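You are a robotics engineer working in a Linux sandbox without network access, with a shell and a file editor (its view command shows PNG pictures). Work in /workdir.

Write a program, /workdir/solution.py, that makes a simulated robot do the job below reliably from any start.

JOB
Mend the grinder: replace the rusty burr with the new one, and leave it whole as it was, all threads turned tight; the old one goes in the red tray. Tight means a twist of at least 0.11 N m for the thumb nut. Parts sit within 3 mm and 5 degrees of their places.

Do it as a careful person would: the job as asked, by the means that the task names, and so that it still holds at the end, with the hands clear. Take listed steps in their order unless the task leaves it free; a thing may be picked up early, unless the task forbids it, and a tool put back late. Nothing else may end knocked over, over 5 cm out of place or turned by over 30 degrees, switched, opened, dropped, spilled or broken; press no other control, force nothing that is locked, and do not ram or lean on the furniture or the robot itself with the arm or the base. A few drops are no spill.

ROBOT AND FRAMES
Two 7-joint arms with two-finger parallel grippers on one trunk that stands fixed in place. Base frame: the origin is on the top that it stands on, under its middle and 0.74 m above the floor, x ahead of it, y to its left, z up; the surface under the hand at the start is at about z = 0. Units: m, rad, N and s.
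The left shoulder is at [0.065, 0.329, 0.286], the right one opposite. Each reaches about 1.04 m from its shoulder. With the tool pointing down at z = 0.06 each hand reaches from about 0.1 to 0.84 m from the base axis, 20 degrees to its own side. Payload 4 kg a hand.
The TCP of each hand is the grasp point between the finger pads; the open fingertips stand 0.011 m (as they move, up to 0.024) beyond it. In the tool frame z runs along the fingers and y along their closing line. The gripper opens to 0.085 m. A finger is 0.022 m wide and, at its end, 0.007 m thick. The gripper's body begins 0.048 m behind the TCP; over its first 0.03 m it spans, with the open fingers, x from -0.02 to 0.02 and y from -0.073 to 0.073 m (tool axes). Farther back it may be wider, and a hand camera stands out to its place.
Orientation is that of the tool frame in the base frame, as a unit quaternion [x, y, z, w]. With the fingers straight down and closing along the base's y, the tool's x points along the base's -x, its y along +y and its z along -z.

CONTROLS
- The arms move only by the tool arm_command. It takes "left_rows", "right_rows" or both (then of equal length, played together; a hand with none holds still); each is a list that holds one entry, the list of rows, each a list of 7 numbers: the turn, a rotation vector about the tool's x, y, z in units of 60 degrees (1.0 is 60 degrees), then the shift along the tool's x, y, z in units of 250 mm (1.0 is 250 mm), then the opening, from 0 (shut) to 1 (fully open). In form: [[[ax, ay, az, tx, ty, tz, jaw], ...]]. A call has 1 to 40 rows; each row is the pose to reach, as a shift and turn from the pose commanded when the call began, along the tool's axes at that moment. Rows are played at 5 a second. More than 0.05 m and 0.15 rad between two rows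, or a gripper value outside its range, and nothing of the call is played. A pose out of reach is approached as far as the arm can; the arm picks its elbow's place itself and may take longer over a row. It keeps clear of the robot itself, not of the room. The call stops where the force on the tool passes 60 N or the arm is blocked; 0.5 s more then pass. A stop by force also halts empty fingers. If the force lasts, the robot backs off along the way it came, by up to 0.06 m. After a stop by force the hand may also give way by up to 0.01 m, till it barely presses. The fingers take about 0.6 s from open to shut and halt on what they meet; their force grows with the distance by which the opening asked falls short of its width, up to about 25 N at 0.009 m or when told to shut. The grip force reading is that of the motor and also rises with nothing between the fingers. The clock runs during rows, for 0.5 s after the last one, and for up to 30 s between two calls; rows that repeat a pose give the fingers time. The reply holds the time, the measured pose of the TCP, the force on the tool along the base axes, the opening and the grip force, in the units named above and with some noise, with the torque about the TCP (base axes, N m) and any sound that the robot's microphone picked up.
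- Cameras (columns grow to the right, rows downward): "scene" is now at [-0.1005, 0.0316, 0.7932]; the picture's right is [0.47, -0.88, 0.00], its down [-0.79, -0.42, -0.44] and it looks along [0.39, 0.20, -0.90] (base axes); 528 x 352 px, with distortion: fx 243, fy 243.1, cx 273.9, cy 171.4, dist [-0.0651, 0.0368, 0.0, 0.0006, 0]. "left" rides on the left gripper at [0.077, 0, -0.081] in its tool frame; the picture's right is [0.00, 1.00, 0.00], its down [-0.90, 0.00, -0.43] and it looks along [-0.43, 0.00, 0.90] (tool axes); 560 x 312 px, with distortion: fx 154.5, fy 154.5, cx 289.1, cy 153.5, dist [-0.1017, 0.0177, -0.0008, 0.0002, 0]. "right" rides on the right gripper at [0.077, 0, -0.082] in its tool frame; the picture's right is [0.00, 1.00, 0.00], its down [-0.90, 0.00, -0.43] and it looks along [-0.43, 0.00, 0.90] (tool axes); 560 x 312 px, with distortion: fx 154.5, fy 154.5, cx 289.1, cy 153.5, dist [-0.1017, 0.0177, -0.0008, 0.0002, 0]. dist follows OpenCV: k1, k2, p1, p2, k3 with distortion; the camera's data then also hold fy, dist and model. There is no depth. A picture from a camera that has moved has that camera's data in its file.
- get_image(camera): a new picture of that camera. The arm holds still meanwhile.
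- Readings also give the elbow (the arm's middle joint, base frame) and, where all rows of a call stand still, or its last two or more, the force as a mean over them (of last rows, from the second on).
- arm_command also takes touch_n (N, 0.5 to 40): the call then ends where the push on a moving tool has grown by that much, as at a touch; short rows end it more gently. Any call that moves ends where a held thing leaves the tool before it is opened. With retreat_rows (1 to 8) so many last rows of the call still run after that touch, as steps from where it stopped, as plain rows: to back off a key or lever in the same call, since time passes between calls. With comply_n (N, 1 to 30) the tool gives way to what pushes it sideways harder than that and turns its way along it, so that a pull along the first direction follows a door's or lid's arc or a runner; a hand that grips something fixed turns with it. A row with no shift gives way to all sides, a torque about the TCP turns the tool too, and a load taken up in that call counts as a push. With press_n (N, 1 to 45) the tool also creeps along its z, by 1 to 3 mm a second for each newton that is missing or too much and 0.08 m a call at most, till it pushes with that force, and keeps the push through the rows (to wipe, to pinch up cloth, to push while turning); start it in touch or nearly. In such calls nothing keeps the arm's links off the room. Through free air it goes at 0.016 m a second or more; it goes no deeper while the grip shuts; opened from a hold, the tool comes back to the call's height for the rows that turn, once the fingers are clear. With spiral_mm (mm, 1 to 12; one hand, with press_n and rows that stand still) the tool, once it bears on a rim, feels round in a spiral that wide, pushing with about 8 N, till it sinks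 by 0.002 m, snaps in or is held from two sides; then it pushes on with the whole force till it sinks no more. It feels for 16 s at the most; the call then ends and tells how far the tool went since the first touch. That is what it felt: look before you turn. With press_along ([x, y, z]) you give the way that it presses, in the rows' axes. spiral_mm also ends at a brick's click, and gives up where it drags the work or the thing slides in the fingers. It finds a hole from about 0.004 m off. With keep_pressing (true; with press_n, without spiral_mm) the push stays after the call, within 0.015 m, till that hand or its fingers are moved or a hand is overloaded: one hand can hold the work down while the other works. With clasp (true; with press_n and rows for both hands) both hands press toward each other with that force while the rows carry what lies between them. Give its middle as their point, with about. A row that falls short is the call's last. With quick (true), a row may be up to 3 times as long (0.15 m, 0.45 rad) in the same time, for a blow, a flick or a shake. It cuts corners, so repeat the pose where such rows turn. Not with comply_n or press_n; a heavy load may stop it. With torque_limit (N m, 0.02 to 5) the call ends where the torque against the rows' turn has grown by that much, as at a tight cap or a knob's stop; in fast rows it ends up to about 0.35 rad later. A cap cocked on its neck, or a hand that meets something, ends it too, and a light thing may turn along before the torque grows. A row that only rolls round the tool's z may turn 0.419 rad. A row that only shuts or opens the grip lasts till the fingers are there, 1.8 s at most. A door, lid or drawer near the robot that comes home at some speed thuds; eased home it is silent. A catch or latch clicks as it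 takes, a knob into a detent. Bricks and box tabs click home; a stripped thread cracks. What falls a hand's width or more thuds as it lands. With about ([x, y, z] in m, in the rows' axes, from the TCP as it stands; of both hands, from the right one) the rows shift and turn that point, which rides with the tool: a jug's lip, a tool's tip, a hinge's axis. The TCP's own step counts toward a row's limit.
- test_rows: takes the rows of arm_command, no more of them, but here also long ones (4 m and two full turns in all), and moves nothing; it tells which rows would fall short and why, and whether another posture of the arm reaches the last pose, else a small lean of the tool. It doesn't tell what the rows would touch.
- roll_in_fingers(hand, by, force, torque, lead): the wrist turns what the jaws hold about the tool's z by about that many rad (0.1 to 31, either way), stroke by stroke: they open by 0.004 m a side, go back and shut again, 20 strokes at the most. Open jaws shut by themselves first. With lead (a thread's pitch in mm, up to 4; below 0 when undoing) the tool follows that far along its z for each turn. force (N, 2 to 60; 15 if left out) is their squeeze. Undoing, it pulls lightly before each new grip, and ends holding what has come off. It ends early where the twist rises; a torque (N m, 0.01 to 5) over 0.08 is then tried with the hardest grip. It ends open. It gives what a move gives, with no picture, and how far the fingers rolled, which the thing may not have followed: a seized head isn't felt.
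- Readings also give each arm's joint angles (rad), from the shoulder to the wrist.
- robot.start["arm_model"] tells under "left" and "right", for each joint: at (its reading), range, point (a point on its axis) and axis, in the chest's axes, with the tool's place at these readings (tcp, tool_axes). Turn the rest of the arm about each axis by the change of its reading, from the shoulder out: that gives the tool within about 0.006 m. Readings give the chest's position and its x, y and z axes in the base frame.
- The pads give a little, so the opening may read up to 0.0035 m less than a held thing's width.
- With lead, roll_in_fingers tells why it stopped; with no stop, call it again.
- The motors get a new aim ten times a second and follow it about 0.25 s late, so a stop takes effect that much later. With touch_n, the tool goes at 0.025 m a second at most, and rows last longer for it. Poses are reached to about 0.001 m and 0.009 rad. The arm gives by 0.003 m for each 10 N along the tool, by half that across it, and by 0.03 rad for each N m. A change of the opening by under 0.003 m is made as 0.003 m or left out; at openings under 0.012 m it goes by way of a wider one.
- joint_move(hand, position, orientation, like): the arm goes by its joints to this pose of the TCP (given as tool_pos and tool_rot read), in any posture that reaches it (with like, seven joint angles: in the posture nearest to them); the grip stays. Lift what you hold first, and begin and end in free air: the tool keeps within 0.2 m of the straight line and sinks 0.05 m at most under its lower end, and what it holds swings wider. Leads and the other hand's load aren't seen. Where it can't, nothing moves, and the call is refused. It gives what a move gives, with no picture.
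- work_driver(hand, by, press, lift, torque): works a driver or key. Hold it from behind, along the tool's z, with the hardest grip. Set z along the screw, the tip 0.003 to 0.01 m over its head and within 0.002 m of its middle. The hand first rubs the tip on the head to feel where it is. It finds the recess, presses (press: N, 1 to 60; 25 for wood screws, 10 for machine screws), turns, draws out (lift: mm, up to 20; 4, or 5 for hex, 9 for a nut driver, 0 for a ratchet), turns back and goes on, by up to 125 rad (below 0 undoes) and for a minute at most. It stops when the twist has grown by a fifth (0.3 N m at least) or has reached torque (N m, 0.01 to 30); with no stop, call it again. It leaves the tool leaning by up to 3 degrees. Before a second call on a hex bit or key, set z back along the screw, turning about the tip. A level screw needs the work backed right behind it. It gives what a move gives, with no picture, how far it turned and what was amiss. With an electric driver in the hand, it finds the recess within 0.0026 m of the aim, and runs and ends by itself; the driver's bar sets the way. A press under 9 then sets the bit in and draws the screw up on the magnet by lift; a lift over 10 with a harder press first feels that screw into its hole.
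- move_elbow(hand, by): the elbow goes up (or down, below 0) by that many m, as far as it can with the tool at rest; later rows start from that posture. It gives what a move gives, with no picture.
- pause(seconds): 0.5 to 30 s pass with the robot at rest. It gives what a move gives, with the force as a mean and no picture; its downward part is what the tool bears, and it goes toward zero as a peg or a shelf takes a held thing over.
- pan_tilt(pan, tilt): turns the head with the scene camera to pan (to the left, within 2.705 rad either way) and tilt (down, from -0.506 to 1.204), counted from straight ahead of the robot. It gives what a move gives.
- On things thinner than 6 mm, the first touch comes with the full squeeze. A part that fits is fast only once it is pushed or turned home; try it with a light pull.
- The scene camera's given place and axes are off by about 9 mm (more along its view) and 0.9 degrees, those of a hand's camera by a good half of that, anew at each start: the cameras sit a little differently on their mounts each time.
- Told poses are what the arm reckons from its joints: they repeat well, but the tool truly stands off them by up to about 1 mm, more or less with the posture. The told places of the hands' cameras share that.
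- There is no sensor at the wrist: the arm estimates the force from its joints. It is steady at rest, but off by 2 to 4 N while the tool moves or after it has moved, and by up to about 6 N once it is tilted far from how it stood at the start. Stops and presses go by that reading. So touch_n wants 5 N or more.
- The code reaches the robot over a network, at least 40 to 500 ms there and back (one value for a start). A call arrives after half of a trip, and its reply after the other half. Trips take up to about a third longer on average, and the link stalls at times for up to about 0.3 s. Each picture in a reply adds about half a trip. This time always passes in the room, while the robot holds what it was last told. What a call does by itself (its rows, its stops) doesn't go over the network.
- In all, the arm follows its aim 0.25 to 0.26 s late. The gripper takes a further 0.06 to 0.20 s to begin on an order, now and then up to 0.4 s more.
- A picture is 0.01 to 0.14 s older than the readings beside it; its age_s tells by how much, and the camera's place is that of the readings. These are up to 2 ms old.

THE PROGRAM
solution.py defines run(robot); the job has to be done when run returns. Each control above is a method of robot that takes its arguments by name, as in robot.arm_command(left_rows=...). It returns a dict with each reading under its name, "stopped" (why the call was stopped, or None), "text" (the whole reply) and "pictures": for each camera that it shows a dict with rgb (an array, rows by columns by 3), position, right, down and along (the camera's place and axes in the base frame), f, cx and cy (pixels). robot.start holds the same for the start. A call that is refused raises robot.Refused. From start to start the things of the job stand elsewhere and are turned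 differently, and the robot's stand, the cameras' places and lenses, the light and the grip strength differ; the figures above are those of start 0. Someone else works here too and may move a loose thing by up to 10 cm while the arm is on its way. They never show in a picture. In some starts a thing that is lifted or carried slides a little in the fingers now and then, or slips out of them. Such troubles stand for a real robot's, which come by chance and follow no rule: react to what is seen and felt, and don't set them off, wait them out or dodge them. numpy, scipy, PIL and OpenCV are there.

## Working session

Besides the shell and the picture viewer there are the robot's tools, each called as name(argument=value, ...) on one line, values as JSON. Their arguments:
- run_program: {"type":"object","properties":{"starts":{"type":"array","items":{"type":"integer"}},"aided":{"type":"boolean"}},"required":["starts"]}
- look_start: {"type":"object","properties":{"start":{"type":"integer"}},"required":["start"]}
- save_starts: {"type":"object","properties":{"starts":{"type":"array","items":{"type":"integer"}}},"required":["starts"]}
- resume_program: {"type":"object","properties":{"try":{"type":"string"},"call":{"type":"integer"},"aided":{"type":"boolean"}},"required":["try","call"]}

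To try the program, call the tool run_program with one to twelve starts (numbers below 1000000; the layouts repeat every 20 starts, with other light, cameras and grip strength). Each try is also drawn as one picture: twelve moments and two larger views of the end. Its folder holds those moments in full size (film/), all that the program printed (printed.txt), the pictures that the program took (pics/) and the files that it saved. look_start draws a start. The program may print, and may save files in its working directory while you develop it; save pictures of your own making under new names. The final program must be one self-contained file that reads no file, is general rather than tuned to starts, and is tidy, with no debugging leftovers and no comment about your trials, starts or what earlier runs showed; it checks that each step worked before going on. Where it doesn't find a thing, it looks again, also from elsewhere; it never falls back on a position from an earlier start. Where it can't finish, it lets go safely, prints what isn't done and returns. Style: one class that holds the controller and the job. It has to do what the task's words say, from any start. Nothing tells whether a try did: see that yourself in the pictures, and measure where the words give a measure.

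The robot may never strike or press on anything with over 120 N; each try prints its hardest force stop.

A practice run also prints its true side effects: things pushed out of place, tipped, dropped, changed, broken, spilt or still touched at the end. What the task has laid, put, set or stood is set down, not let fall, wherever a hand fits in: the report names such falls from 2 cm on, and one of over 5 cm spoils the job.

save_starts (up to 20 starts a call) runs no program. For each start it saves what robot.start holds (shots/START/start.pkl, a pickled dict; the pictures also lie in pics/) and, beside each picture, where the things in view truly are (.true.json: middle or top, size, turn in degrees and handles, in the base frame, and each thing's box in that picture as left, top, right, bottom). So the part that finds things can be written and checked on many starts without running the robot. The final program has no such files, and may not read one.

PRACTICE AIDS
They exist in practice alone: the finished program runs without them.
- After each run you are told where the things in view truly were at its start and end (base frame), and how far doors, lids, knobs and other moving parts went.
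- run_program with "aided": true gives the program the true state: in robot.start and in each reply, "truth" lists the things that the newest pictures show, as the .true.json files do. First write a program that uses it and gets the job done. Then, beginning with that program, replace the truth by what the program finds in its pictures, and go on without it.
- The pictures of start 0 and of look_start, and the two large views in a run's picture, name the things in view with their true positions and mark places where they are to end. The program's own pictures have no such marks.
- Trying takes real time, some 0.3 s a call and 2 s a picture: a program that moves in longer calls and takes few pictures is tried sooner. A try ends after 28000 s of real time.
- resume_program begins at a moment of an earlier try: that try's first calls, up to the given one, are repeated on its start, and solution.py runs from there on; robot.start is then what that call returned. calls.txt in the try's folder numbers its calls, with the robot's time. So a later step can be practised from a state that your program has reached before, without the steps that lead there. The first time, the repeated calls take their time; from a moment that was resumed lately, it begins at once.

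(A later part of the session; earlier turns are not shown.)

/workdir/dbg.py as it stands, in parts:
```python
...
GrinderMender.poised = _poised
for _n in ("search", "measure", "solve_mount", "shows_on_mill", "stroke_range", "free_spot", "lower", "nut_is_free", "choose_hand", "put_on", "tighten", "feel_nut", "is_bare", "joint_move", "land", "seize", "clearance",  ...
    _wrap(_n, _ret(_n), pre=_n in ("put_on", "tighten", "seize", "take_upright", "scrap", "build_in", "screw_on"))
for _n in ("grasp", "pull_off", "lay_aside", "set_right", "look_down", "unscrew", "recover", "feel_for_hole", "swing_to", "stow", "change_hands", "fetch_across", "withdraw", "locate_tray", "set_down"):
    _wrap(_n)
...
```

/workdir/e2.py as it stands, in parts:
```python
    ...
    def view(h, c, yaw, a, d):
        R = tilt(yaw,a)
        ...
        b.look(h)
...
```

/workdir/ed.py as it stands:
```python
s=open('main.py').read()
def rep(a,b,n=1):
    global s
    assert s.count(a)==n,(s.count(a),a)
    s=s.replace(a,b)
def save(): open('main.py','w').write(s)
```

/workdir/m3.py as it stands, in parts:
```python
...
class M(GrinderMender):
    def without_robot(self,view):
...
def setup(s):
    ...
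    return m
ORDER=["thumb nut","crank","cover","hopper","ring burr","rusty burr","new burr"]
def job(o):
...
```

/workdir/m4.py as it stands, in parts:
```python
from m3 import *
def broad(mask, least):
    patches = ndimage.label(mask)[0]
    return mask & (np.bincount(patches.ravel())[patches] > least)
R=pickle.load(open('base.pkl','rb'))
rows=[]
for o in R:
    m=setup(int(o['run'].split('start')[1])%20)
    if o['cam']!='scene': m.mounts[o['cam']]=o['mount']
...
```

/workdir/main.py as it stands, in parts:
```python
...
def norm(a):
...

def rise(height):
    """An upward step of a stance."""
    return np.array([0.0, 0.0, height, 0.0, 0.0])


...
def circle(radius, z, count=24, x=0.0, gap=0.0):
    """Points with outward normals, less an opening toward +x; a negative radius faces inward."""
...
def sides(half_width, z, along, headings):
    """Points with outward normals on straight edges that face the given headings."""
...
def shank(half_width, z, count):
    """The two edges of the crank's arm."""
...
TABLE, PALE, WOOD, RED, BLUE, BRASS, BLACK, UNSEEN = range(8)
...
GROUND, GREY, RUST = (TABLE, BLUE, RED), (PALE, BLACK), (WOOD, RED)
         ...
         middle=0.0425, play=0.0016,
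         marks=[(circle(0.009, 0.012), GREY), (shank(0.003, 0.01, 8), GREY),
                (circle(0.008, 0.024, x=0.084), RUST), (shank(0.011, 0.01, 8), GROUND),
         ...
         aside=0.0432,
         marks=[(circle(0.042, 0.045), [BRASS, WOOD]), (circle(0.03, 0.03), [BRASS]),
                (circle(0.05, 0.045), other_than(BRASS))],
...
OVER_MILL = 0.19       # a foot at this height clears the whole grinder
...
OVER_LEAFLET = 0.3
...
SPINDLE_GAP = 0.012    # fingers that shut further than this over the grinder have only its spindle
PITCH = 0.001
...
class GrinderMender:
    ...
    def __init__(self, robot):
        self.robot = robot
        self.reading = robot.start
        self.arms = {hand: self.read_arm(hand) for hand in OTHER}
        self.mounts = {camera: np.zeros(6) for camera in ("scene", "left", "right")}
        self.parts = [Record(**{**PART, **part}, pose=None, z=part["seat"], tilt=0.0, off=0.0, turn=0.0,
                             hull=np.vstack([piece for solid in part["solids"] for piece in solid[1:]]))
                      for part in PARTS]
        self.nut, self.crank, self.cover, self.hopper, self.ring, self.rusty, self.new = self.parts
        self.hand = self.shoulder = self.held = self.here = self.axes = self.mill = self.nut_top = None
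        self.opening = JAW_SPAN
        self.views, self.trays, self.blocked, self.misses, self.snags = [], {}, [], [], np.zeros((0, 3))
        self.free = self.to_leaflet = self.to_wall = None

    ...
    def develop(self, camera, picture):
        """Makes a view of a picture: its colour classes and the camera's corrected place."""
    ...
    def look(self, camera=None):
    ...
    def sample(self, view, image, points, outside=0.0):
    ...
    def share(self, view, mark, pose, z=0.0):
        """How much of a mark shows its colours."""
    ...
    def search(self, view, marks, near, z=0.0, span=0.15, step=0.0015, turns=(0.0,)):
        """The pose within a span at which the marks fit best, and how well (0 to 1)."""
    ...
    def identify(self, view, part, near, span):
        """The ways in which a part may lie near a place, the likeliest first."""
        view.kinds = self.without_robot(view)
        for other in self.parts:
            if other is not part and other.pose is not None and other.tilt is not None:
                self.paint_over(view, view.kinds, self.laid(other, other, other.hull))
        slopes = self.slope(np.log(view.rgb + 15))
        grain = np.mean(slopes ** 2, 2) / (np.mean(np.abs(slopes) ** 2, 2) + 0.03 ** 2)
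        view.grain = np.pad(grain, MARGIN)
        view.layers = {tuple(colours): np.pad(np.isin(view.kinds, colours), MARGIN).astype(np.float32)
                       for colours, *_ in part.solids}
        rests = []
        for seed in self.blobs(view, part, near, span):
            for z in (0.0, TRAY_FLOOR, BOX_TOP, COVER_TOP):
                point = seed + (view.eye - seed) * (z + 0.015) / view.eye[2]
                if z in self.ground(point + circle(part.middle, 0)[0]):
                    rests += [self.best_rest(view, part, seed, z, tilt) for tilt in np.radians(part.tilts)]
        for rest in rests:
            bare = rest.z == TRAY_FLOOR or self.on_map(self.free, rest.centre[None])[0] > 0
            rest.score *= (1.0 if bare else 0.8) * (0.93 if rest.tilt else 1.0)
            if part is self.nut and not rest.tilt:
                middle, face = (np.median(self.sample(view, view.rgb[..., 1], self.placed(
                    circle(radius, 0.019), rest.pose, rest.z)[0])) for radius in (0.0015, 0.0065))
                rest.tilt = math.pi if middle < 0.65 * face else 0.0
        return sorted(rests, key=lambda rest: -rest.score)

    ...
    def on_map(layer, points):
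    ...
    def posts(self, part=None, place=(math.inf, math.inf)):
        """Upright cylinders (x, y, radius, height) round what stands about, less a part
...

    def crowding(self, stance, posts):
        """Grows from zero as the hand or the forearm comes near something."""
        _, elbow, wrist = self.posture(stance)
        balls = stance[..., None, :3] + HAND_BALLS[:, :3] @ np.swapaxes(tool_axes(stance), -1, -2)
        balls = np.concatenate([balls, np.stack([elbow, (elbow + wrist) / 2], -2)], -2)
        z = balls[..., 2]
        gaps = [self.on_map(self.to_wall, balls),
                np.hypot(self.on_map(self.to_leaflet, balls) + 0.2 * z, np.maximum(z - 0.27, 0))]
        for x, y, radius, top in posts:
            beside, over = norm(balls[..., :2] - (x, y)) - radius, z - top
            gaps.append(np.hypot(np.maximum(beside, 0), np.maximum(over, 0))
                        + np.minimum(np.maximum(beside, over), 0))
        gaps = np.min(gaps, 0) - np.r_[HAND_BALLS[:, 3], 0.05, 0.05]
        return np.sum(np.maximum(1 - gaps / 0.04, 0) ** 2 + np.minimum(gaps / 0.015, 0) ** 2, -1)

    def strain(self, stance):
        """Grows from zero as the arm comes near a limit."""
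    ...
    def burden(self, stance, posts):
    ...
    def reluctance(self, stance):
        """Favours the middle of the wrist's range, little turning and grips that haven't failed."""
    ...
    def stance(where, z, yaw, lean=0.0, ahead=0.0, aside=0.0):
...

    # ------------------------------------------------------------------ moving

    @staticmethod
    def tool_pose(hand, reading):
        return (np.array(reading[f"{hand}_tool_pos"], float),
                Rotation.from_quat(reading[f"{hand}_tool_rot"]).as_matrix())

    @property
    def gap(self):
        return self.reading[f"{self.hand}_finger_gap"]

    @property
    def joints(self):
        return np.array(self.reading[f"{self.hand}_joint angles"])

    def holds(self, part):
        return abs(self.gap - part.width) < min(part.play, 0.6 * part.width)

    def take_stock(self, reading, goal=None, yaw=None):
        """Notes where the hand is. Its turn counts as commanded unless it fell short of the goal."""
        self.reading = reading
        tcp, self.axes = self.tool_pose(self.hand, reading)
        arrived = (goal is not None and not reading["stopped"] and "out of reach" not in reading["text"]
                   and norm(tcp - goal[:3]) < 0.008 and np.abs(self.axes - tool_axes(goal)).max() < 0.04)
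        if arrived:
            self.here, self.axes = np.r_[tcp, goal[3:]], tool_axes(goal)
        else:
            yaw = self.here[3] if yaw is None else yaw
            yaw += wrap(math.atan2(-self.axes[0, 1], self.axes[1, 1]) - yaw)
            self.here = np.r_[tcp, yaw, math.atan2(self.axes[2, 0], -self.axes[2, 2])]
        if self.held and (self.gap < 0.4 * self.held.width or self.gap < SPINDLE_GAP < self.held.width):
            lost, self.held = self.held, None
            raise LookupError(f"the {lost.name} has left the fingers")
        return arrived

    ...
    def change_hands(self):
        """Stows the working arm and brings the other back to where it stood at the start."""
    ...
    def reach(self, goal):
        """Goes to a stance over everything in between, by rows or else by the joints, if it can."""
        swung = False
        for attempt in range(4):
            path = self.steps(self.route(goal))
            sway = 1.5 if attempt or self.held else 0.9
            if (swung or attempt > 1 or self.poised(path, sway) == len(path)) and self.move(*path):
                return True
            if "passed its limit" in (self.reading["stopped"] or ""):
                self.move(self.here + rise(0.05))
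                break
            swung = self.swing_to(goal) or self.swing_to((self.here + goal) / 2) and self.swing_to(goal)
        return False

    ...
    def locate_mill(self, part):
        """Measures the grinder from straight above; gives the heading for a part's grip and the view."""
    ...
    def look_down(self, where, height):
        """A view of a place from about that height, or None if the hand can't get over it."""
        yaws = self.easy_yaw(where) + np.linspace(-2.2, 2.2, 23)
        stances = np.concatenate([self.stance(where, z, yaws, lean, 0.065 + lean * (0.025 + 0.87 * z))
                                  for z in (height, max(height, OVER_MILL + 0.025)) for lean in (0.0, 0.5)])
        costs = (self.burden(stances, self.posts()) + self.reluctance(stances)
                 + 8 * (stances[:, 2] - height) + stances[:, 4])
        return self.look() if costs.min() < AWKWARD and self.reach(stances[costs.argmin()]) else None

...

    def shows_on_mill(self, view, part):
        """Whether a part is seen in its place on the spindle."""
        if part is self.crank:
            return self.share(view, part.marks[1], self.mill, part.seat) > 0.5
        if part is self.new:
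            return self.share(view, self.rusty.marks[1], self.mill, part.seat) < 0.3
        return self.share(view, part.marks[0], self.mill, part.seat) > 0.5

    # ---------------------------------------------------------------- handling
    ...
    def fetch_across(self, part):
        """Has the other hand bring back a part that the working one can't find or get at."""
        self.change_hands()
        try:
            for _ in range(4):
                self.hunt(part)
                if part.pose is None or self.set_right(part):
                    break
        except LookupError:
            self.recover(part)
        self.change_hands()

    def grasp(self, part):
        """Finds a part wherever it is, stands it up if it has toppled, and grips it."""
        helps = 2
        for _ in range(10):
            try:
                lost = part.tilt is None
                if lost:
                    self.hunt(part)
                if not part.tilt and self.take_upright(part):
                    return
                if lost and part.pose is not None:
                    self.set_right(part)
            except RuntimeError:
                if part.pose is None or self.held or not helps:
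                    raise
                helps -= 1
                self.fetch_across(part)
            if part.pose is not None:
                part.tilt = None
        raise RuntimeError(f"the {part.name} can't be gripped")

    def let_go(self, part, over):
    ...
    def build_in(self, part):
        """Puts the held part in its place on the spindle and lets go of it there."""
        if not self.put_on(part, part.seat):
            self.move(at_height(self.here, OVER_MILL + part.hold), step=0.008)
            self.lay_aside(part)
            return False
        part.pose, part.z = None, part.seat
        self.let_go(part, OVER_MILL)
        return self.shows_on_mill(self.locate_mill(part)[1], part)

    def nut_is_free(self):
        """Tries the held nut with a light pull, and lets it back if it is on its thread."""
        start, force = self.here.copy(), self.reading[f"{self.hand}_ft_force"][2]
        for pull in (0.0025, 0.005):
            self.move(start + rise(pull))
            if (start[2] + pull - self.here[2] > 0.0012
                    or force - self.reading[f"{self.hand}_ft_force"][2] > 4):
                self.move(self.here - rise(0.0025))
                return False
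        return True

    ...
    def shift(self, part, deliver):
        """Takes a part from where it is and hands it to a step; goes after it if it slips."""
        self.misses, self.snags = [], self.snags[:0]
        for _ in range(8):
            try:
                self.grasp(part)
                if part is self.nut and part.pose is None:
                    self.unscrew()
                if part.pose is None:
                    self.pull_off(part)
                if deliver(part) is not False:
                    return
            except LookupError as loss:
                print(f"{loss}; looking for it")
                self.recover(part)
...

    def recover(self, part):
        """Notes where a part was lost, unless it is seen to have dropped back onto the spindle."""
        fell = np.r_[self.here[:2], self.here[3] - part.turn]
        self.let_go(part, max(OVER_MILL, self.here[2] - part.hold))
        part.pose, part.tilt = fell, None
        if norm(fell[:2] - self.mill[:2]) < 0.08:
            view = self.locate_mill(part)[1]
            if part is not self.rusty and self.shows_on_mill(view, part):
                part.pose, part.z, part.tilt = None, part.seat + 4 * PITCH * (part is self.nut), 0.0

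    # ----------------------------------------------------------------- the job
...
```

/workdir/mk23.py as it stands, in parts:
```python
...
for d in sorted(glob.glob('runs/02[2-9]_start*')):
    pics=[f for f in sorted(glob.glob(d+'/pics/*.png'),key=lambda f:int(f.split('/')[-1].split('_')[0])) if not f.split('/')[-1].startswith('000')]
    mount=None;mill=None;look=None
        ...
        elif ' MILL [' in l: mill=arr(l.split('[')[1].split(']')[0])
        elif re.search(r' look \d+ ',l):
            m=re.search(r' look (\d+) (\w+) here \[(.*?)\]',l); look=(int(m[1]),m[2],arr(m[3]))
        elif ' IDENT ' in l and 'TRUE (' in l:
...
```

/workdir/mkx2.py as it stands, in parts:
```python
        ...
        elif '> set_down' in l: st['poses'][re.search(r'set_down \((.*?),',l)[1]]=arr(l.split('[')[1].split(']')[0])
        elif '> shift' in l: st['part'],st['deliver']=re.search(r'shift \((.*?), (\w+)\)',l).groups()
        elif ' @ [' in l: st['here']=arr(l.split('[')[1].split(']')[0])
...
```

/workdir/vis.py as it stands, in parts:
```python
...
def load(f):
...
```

```bash
cd /workdir; cat > ed8.py <<'E'
from ed import *
# large pale patches
rep('''def rise(height):''','''def broad(mask, least):
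    """The patches of a mask that have more than so many cells."""
    patches = ndimage.label(mask)[0]
    return mask & (np.bincount(patches.ravel())[patches] > least)


def rise(height):''')
rep('''        """The ways in which a part may lie near a place, the likeliest first."""
        view.kinds = self.without_robot(view)
''','''        """The ways in which a part may lie near a place, the likeliest first.

        What shows against a large pale patch is more likely a piece of the leaflet or a wall.
        """
        view.kinds = self.without_robot(view)
        area = (0.09 * view.picture["f"] / norm(near - view.eye)) ** 2
        sheets = ~broad(~broad(view.kinds == PALE, area), area)
''')
rep('''            rest.score *= (1.0 if bare else 0.8) * (0.93 if rest.tilt else 1.0)
''','''            rest.score *= (1.0 if bare else 0.8) * (0.93 if rest.tilt else 1.0)
            rest.score *= 1 - 0.35 * self.sample(view, sheets, rest.centre[None])[0]
''')
# leaflet clearance
rep('''    def crowding(self, stance, posts):
        """Grows from zero as the hand or the forearm comes near something."""''','''    def crowding(self, stance, posts, slant=0.2):
        """Grows from zero as the hand or the forearm comes near something.

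        The leaflet is taken to lean away by a slant.
        """''')
rep("self.on_map(self.to_leaflet, balls) + 0.2 * z,","self.on_map(self.to_leaflet, balls) + slant * z,")
rep('''        stances = np.concatenate([self.stance(where, z, yaws, lean, 0.065 + lean * (0.025 + 0.87 * z))
                                  for z in (height, max(height, OVER_MILL + 0.025)) for lean in (0.0, 0.5)])
        costs = (self.burden(stances, self.posts()) + self.reluctance(stances)
                 + 8 * (stances[:, 2] - height) + stances[:, 4])
''','''        heights = np.maximum(height, [0.0, OVER_MILL + 0.025, OVER_LEAFLET + 0.02])
        stances = np.concatenate([self.stance(where, z, yaws, lean, 0.065 + lean * (0.025 + 0.87 * z))
                                  for z in heights for lean in (0.0, 0.5)])
        costs = (self.strain(stances) + self.crowding(stances, self.posts(), slant=0.0)
                 + self.reluctance(stances) + 8 * (stances[:, 2] - height) + stances[:, 4])
''')
# loss of the held part
rep('''        if self.held and (self.gap < 0.4 * self.held.width or self.gap < SPINDLE_GAP < self.held.width):
''','''        if self.held and (self.gap < 0.4 * self.held.width or self.gap < SPINDLE_GAP < self.held.width
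                          or self.stopped_by("held thing")):
''')
rep('''    def holds(self, part):''','''    @property
    def force(self):
        return np.array(self.reading[f"{self.hand}_ft_force"])

    def stopped_by(self, words):
        return words in (self.reading.get("stopped") or "")

    def holds(self, part):''')
rep('''            if "passed its limit" in (self.reading["stopped"] or ""):''','''            if self.stopped_by("passed its limit") or norm(self.force) > 12:''')
rep('''        start, force = self.here.copy(), self.reading[f"{self.hand}_ft_force"][2]
''','''        start, force = self.here.copy(), self.force[2]
''')
rep('''            if (start[2] + pull - self.here[2] > 0.0012
                    or force - self.reading[f"{self.hand}_ft_force"][2] > 4):
''','''            if start[2] + pull - self.here[2] > 0.0012 or force - self.force[2] > 4:
''')
save()
E
python3 ed8.py
# distribution of resting forces after ordinary, free moves
python3 - <<'E'
import glob,re,numpy as np
F=[]
for f in glob.glob('/workdir/runs/02[49]_start*/log.txt'):
    for l in open(f):
        m=re.search(r'@ \[.*?\] (ok|NO) F \[(.*?)\]',l)
        if m: F.append((np.linalg.norm([float(x) for x in m[2].split()]),m[1],f[14:26],l[:170]))
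a=np.array([x[0] for x in F]); print(len(a),np.percentile(a,[50,90,99,99.9]))
for x in sorted(F,reverse=True)[:25]: print('%.1f'%x[0],x[2],re.sub(' +',' ',x[3])[:120].strip())
E
grep -h "shows_on_mill" runs/02[49]_start*/log.txt | awk '{print $NF}' | sort | uniq -c
```

```text
7484 [ 1.77200451  3.40734501  6.79439365 21.15526582]
61.8 024_start5/l 671.8 @ [ 0.2848 -0.0988 0.1448 1.8348 0.043 ] NO F [-6.1 11.1 60.5] gap 0.0358 q [ 1.12 0.55 -0. 1.68 0.08 0.86 0.14]
32.6 024_start5/l 797.3 @ [ 0.3262 -0.049 0.1263 0.4294 0.0022] NO F [-3.8 7.7 31.4] gap 0.0397 q [ 0.74 0.57 -0.31 1.75 0.22 0.82 1.57]
25.1 024_start5/l 915.2 @ [ 0.3142 -0.0838 0.1201 1.4394 0.0147] NO F [15.3 -0.4 19.9] gap 0.0429 q [ 1.03 0.6 -0. 1.68 0.03 0.83 0.65] g
22.8 024_start5/l 699.5 @ [ 0.3332 -0.0876 0.1236 3.4693 0.0004] NO F [ 2.6 -11.2 19.7] gap 0.0381 q [ 1.18 0.62 0.31 1.64 -0.25 0.88 -1.
22.7 024_start5/l 704.0 @ [ 0.333 -0.0868 0.1242 3.4712 0. ] NO F [ 2.9 -10.8 19.8] gap 0.0371 q [ 0.98 0.61 -0. 1.63 -0.01 0.86 -1.31] g
21.6 024_start5/l 907.2 @ [ 0.3696 -0.0895 0.1213 1.3097 0.0106] NO F [-0.3 -0.6 21.6] gap 0.0390 q [ 0.9 0.69 -0.04 1.5 0.01 0.96 0.9 ]
21.6 024_start5/l 707.6 @ [ 0.3333 -0.0876 0.1237 3.4693 0. ] NO F [ 1.4 -11.3 18.3] gap 0.0381 q [ 0.98 0.61 0. 1.63 -0.01 0.86 -1.3 ] g
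21.3 024_start5/l 711.3 @ [ 0.3335 -0.0866 0.1241 3.4713 -0.0016] NO F [ 4.4 -9.6 18.5] gap 0.0378 q [ 0.98 0.61 0. 1.63 -0.02 0.86 -1.3
21.0 024_start5/l 945.3 @ [ 0.3176 -0.0697 0.121 0.2083 -0.0005] NO F [ 0.2 -8.5 19.2] gap 0.0467 q [ 0.97 0.59 -0.03 1.7 0.02 0.84 1.92]
17.6 029_start43/ 345.1 @ [0.291 0.3904 0.2778 4.6501 0.5226] NO F [ 3.1 -2.4 17.2] gap 0.0472 q [ 1.06 0.81 -0.35 0.91 0.16 0.95 0.21] g
16.3 029_start43/ 352.9 @ [0.2928 0.3904 0.2786 4.6479 0.5258] NO F [ 4.4 -2. 15.6] gap 0.0467 q [ 1.18 0.78 -0.05 0.92 -0.12 0.94 0.35]
15.4 029_start43/ 356.1 @ [0.293 0.3906 0.2782 4.6458 0.529 ] NO F [ 3.9 -0.9 14.9] gap 0.0467 q [ 1.19 0.78 -0.03 0.93 -0.14 0.93 0.36]
15.2 029_start43/ 349.6 @ [0.2934 0.3905 0.2781 4.6476 0.5272] NO F [ 3.5 -0.7 14.8] gap 0.0472 q [ 1.18 0.78 -0.04 0.92 -0.14 0.93 0.36]
12.8 024_start11/ 120.1 @ [ 0.1617 -0.0376 0.1783 3.8342 0. ] ok F [ -1.7 -3. -12.3] gap 0.0269 q [ 1.92 0.4 0.84 1.94 -0.37 0.96 -1.6 ]
11.7 024_start4/l 101.8 @ [ 0.1681 -0.0882 0.1768 6.3108 0. ] ok F [ -1.1 -0.8 -11.6] gap 0.0258 q [ 0.05 0.36 -1.36 2.22 0.47 0.89 1.46]
11.5 024_start5/l 811.3 @ [ 0.3262 -0.1019 0.1178 1.0177 0.0006] NO F [-3.9 0.6 10.8] gap 0.0419 q [ 1. 0.66 -0.02 1.56 0.01 0.93 1.1 ] g
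11.2 029_start45/ 163.5 @ [ 0.2166 -0.0008 0.1804 4.0051 0. ] ok F [ 1.6 -0.3 -11.1] gap 0.0268 q [ 1.86 0.4 0.99 1.99 -0.41 0.96 -1.54]
10.4 024_start11/ 987.9 @ [ 0.1617 -0.0362 0.1798 -0.1651 0. ] ok F [-1.8 -2.7 -9.9] gap 0.0258 q [ 0.66 0.46 -0.88 1.92 0.45 0.96 1.56]
10.4 024_start4/l 811.9 @ [ 0.1669 -0.0873 0.1801 2.3124 0. ] ok F [ 3.1 -0.4 -9.9] gap 0.0258 q [ 2.41 0.52 1.75 2.27 -0.6 1.05 -1.13]
10.0 029_start51/ 157.8 @ [ 0.1613 -0.0369 0.1802 3.8332 0. ] ok F [ 0.2 -1.7 -9.9] gap 0.0260 q [ 1.9 0.39 0.82 1.94 -0.35 0.96 -1.61]
10.0 029_start44/ 529.9 @ [ 0.1674 -0.0898 0.1792 2.3066 0. ] ok F [ 1.1 1.6 -9.8] gap 0.0268 q [ 2.42 0.46 1.71 2.28 -0.55 1. -1.21]
9.5 024_start13/ 104.6 @ [ 0.2516 -0.0404 0.1776 6.1266 0. ] ok F [ 0.5 1.3 -9.4] gap 0.0266 q [ 0.25 0.44 -0.99 2. 0.45 0.94 1.52]
9.4 024_start5/l 613.2 @ [0.2193 0.0044 0.2124 1.2074 0.5236] ok F [-0.4 0.2 -9.4] gap 0.0096 q [ 0.34 0.16 -0.4 2.2 -0.67 0.71 1.69]
9.4 024_start5/l 615.6 @ [ 0.3261 -0.0912 0.2386 0.9427 0.5236] ok F [-2.5 0.5 -9. ] gap 0.0096 q [ 0.46 0.5 -0.35 1.6 -0.42 1.03 1.65]
9.3 024_start5/l 912.2 @ [ 0.3732 -0.0876 0.114 1.3118 0. ] ok F [ 4.9 -2. 7.7] gap 0.0384 q [ 0.88 0.7 -0.06 1.5 0.03 0.95 0.88]
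     92 True
```

```bash
cd /workdir; cat > m5.py <<'E'
from m3 import *
import glob,collections
arr=lambda s:np.array([float(x) for x in s.split()])
res=collections.defaultdict(list)
m=setup(0)
P={p.name:p for p in m.parts}
ARMTIP=(sides(0.003,0.01,np.linspace(-0.008,0.008,4),[math.pi/2,-math.pi/2])[0]+[0.058,0,0],np.zeros((8,3)))
for d in sorted(glob.glob('runs/029_start*')):
    pics=[f for f in sorted(glob.glob(d+'/pics/*.png'),key=lambda f:int(f.split('/')[-1].split('_')[0])) if not f.split('/')[-1].startswith('000')]
    cur=None;held=False
    for l in open(d+'/log.txt'):
        if ' mount [' in l: mount=arr(l.split('[')[1].split(']')[0])
        elif re.search(r' look \d+ ',l):
            x=re.search(r' look (\d+) (\w+) here',l); look=(int(x[1]),x[2]); held=False
        elif 'INHAND' in l: held=True
        elif '> shift' in l: cur=re.search(r'shift \((.*?), (\w+)\)',l).groups(); n=0
        elif ' MILL [' in l and cur:
            mill=arr(l.split('[')[1].split(']')[0]); n+=1
            m.mounts[look[1]]=mount; view=m.develop(look[1],load(pics[look[0]-1]))
            def shares(p):
                mk=p.marks+([(ARMTIP,GREY)] if p.name=='crank' else [])
                return [m.share(view,k,mill,p.seat) for k in mk]
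            name,deliver=cur
            if deliver in('lay_aside','scrap') and n==1:
                res[name,'on'].append(shares(P[name]))
                if name!='thumb nut':
                    o=ORDER[ORDER.index(name)-1]; res[o,'off'].append(shares(P[o]))
                if name=='rusty burr': res['new burr','off(rusty on)'].append(shares(P['new burr']))
            elif deliver=='build_in' and n==2:
                res[name,'on'].append(shares(P[name]))
                o=ORDER[(5 if name=='new burr' else ORDER.index(name))-1]; res[o,'off'].append(shares(P[o]))
            elif deliver=='build_in' and n==1 and name=='new burr':
                res['rusty burr','off(held)'].append(shares(P['rusty burr'])); res['new burr','off(held)'].append(shares(P['new burr']))
np.set_printoptions(precision=2,suppress=True)
for k in sorted(res): a=np.array(res[k]); print(k,len(a),'min',a.min(0),'max',a.max(0))
E
python3 m5.py
```

```text
('cover', 'off') 24 min [0.  0.  0.7] max [0.   0.   0.93]
('cover', 'on') 24 min [0.94 0.96 0.72] max [1.   1.   0.91]
('crank', 'off') 24 min [0.98 0.38 0.   0.41 0.   0.  ] max [1.   0.53 0.   0.5  0.   0.  ]
('crank', 'on') 24 min [0.98 0.88 0.   0.38 0.   0.5 ] max [1.   1.   1.   0.53 0.   1.  ]
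('hopper', 'off') 24 min [0.99 0.   0.95] max [1. 0. 1.]
('hopper', 'on') 24 min [1. 1. 1.] max [1. 1. 1.]
('new burr', 'off(held)') 12 min [0.31 0.   0.  ] max [0.51 0.48 0.05]
('new burr', 'off(rusty on)') 12 min [0.27 0.   0.  ] max [0.38 0.85 0.  ]
('new burr', 'on') 12 min [0.97 0.   0.  ] max [1.   0.67 0.04]
('ring burr', 'off') 24 min [0.   0.73 0.32] max [0.   1.   0.82]
('ring burr', 'on') 24 min [1.   0.98 0.41] max [1.   1.   0.82]
('rusty burr', 'off(held)') 12 min [0.32 0.27 0.38] max [0.9  0.78 0.96]
('rusty burr', 'on') 12 min [0.8  0.73 0.38] max [0.88 0.8  0.9 ]
('thumb nut', 'off') 24 min [0.   0.01 1.  ] max [0.   0.37 1.  ]
('thumb nut', 'on') 12 min [0.88 1.   1.  ] max [1. 1. 1.]
```

```bash
cd /workdir; ls runs | cut -c1-3 | sort | uniq -c | tr '\n' ' '; sed -e "s#runs/029_start\*#runs/0[12][0-9]_start*#" -e "s#    pics=\[f#    if d[5:8] in ('025','026','027','028') or d[5:8]<'014' or not __import__('os').path.exists(d+'/log.txt'): continue\n    pics=[f#" -e "s#'min',a.min(0),'max',a.max(0)#'min',a.min(0)[:2],'p3',np.percentile(a,3,axis=0)[:2],'p97',np.percentile(a,97,axis=0)[:2],'max',a.max(0)[:2]#" m5.py > m6.py; time python3 m6.py
```

```text
      1 002       1 003       1 004       1 005       1 006       1 007       1 008       1 009       1 010       1 011       1 012       1 013       1 014       1 015       3 016       4 017       4 018       4 019      12 020      12 021      12 022      12 023      12 024       1 025       1 026       1 027       1 028      12 029 Traceback (most recent call last):
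  File "/workdir/m6.py", line 20, in <module>
    m.mounts[look[1]]=mount; view=m.develop(look[1],load(pics[look[0]-1]))
             ^^^^
NameError: name 'look' is not defined

real	0m2.052s
user	0m1.820s
sys	0m0.427s
```

```bash
cd /workdir; sed -i "s/d\[5:8\]<'014'/d[5:8]<'020' or d[5:8] in ('023','024')/" m6.py; time python3 m6.py
```

```text
Traceback (most recent call last):
  File "/workdir/m6.py", line 20, in <module>
    m.mounts[look[1]]=mount; view=m.develop(look[1],load(pics[look[0]-1]))
             ^^^^
NameError: name 'look' is not defined

real	0m2.020s
user	0m1.868s
sys	0m0.353s
```

```bash
cd /workdir; for r in 020 021 022; do f=$(ls -d runs/${r}_start* | head -1); grep -m2 " look" $f/log.txt | cut -c1-120; done; sed -i "s/d\[5:8\]<'020'/d[5:8]<'021'/" m6.py;  python3 m6.py || { sed -i "s/d\[5:8\]<'021'/d[5:8]<'022'/" m6.py;  python3 m6.py; }
```

```text
  13.7   look right here [0.2287 0.1907 0.3504 4.4078 0.    ] joints [ 1.25  0.59 -0.01  0.9   0.01  1.65  0.01]
  17.9   look right here [0.3339 0.2517 0.2145 6.0997 0.    ] joints [ 1.02  0.93 -0.35  0.73  0.27  1.52  1.72]
  14.5   look right here [0.2741 0.1904 0.3275 5.0078 0.    ] joints [1.18 0.64 0.   0.9  0.   1.61 0.69]
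  17.8   look right here [0.335  0.2539 0.2147 6.1006 0.    ] joints [ 1.06  0.92 -0.22  0.73  0.18  1.51  1.75]
  14.9   look 1 right here [0.2746 0.19   0.3268 5.0078 0.    ] joints [ 1.18  0.64  0.    0.9  -0.    1.61  0.69]
  18.0   look 2 right here [0.334  0.2543 0.2155 6.1006 0.    ] joints [ 1.06  0.92 -0.22  0.72  0.17  1.52  1.76]
('cover', 'off') 44 min [0. 0.] p3 [0. 0.] p97 [0. 0.] max [0. 0.]
('cover', 'on') 44 min [0.94 0.96] p3 [0.97 1.  ] p97 [1. 1.] max [1. 1.]
('crank', 'off') 44 min [0.98 0.38] p3 [1.   0.43] p97 [1.  0.5] max [1.   0.53]
('crank', 'on') 43 min [0.98 0.75] p3 [0.99 0.88] p97 [1. 1.] max [1. 1.]
('hopper', 'off') 44 min [0.98 0.  ] p3 [0.98 0.  ] p97 [1. 0.] max [1. 0.]
('hopper', 'on') 44 min [1. 1.] p3 [1. 1.] p97 [1. 1.] max [1. 1.]
('new burr', 'off(held)') 22 min [0.31 0.  ] p3 [0.32 0.  ] p97 [0.52 0.61] max [0.54 0.63]
('new burr', 'off(rusty on)') 22 min [0.24 0.  ] p3 [0.25 0.  ] p97 [0.39 0.86] max [0.41 0.88]
('new burr', 'on') 22 min [0.97 0.  ] p3 [0.99 0.  ] p97 [1.   0.66] max [1.   0.67]
('ring burr', 'off') 44 min [0.   0.69] p3 [0.   0.71] p97 [0. 1.] max [0.01 1.  ]
('ring burr', 'on') 44 min [1.   0.91] p3 [1.   0.97] p97 [1. 1.] max [1. 1.]
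('rusty burr', 'off(held)') 22 min [0.32 0.27] p3 [0.4  0.35] p97 [0.89 0.78] max [0.9  0.78]
('rusty burr', 'on') 22 min [0.79 0.71] p3 [0.79 0.72] p97 [0.9 0.8] max [0.91 0.81]
('thumb nut', 'off') 43 min [0. 0.] p3 [0.   0.01] p97 [0.   0.32] max [0.   0.37]
('thumb nut', 'on') 24 min [0.88 1.  ] p3 [0.89 1.  ] p97 [1. 1.] max [1. 1.]Traceback (most recent call last):
  File "/workdir/m6.py", line 20, in <module>
    m.mounts[look[1]]=mount; view=m.develop(look[1],load(pics[look[0]-1]))
             ^^^^
NameError: name 'look' is not defined
```

```bash
cd /workdir; cat > ed9.py <<'E'
from ed import *
rep('''marks=[(circle(0.009, 0.012), GREY), (shank(0.003, 0.01, 8), GREY),''','''marks=[(shank(0.003, 0.01, 8), GREY), (circle(0.009, 0.012), GREY),''')
rep('''marks=[(circle(0.042, 0.045), [BRASS, WOOD]), (circle(0.03, 0.03), [BRASS]),''','''marks=[(circle(0.03, 0.03), [BRASS]), (circle(0.042, 0.045), [BRASS, WOOD]),''')
rep('''    def shows_on_mill(self, view, part):
        """Whether a part is seen in its place on the spindle."""
        if part is self.crank:
            return self.share(view, part.marks[1], self.mill, part.seat) > 0.5
        if part is self.new:
            return self.share(view, self.rusty.marks[1], self.mill, part.seat) < 0.3
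        return self.share(view, part.marks[0], self.mill, part.seat) > 0.5
''','''    def shows_on_mill(self, part):
        """Looks whether a part is in its place on the spindle."""
        return self.share(self.locate_mill(part)[1], part.marks[0], self.mill, part.seat) > 0.65
''')
rep("        return self.shows_on_mill(self.locate_mill(part)[1], part)","        return self.shows_on_mill(part)")
rep('''        except LookupError:
            self.recover(part)
        self.change_hands()''','''        except LookupError:
            self.note_loss(part)
        self.change_hands()''')
rep('''                self.fetch_across(part)
            if part.pose is not None:
''','''                self.fetch_across(part)
            if part.pose is None:
                part.pose = self.lost_at
            if part.pose is not None:
''')
rep('''        self.misses, self.snags = [], self.snags[:0]
        for _ in range(8):
            try:
                self.grasp(part)
''','''        self.misses, self.snags = [], self.snags[:0]
        for _ in range(8):
            try:
                self.grasp(part)
                self.lost_at = None
''')
rep('''    def recover(self, part):
        """Notes where a part was lost, unless it is seen to have dropped back onto the spindle."""
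        fell = np.r_[self.here[:2], self.here[3] - part.turn]
        self.let_go(part, max(OVER_MILL, self.here[2] - part.hold))
        part.pose, part.tilt = fell, None
        if norm(fell[:2] - self.mill[:2]) < 0.08:
            view = self.locate_mill(part)[1]
            if part is not self.rusty and self.shows_on_mill(view, part):
                part.pose, part.z, part.tilt = None, part.seat + 4 * PITCH * (part is self.nut), 0.0
''','''    def note_loss(self, part):
        part.pose, part.tilt = np.r_[self.here[:2], self.here[3] - part.turn], None
        self.lost_at = part.pose
        self.let_go(part, max(OVER_MILL, self.here[2] - part.hold))

    def recover(self, part):
        """Looks first whether a lost part has dropped back onto the spindle.

        The rusty burr doesn't show against the box, so it is felt for.
        """
        self.note_loss(part)
        if part is self.rusty or self.shows_on_mill(part):
            part.pose, part.z, part.tilt = None, part.seat + 4 * PITCH * (part is self.nut), 0.0
''')
rep('''        self.hand = self.shoulder = self.held = self.here = self.axes = self.mill = self.nut_top = None
''','''        self.hand = self.shoulder = self.held = self.here = self.axes = None
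        self.mill = self.nut_top = self.lost_at = None
''')
save()
E
python3 ed9.py; grep -n "lost_at\|shows_on_mill" main.py
```

```text
235:        self.mill = self.nut_top = self.lost_at = None
1204:    def shows_on_mill(self, part):
1311:                part.pose = self.lost_at
1405:        return self.shows_on_mill(part)
1501:                self.lost_at = None
1515:        self.lost_at = part.pose
1524:        if part is self.rusty or self.shows_on_mill(part):
```

```bash
cd /workdir; cat > ed9.py <<'E'
from ed import *
rep('''        self.lost_at = part.pose
        self.let_go(part, max(''','''        self.let_go(part, max(''')
rep('''        """Looks first whether a lost part has dropped back onto the spindle.

        The rusty burr doesn't show against the box, so it is felt for.
        """
        self.note_loss(part)
        if part is self.rusty or self.shows_on_mill(part):
            part.pose, part.z, part.tilt = None, part.seat + 4 * PITCH * (part is self.nut), 0.0
''','''        """Looks first whether a lost part has dropped back onto the spindle.

        The rusty burr doesn't show against the box, so it is felt for.
        """
        self.note_loss(part)
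        seen = self.shows_on_mill(part) and part is not self.rusty
        self.lost_at = None if seen else part.pose
        if seen or part is self.rusty:
            part.pose, part.z, part.tilt = None, part.seat + 4 * PITCH * (part is self.nut), 0.0
''')
save()
E
python3 ed9.py; python3 -m pyflakes main.py 2>&1 | head; awk 'length>112' main.py | head -20; cat main.py dbg.py > solution.py; python3 -c "import solution"; rm -f log.txt
```

```text
python3.13: No module named pyflakes
            effort = (self.burden(stances, posts).sum() + self.reluctance(grip) + self.snagging(grip, width + 0.02)
```

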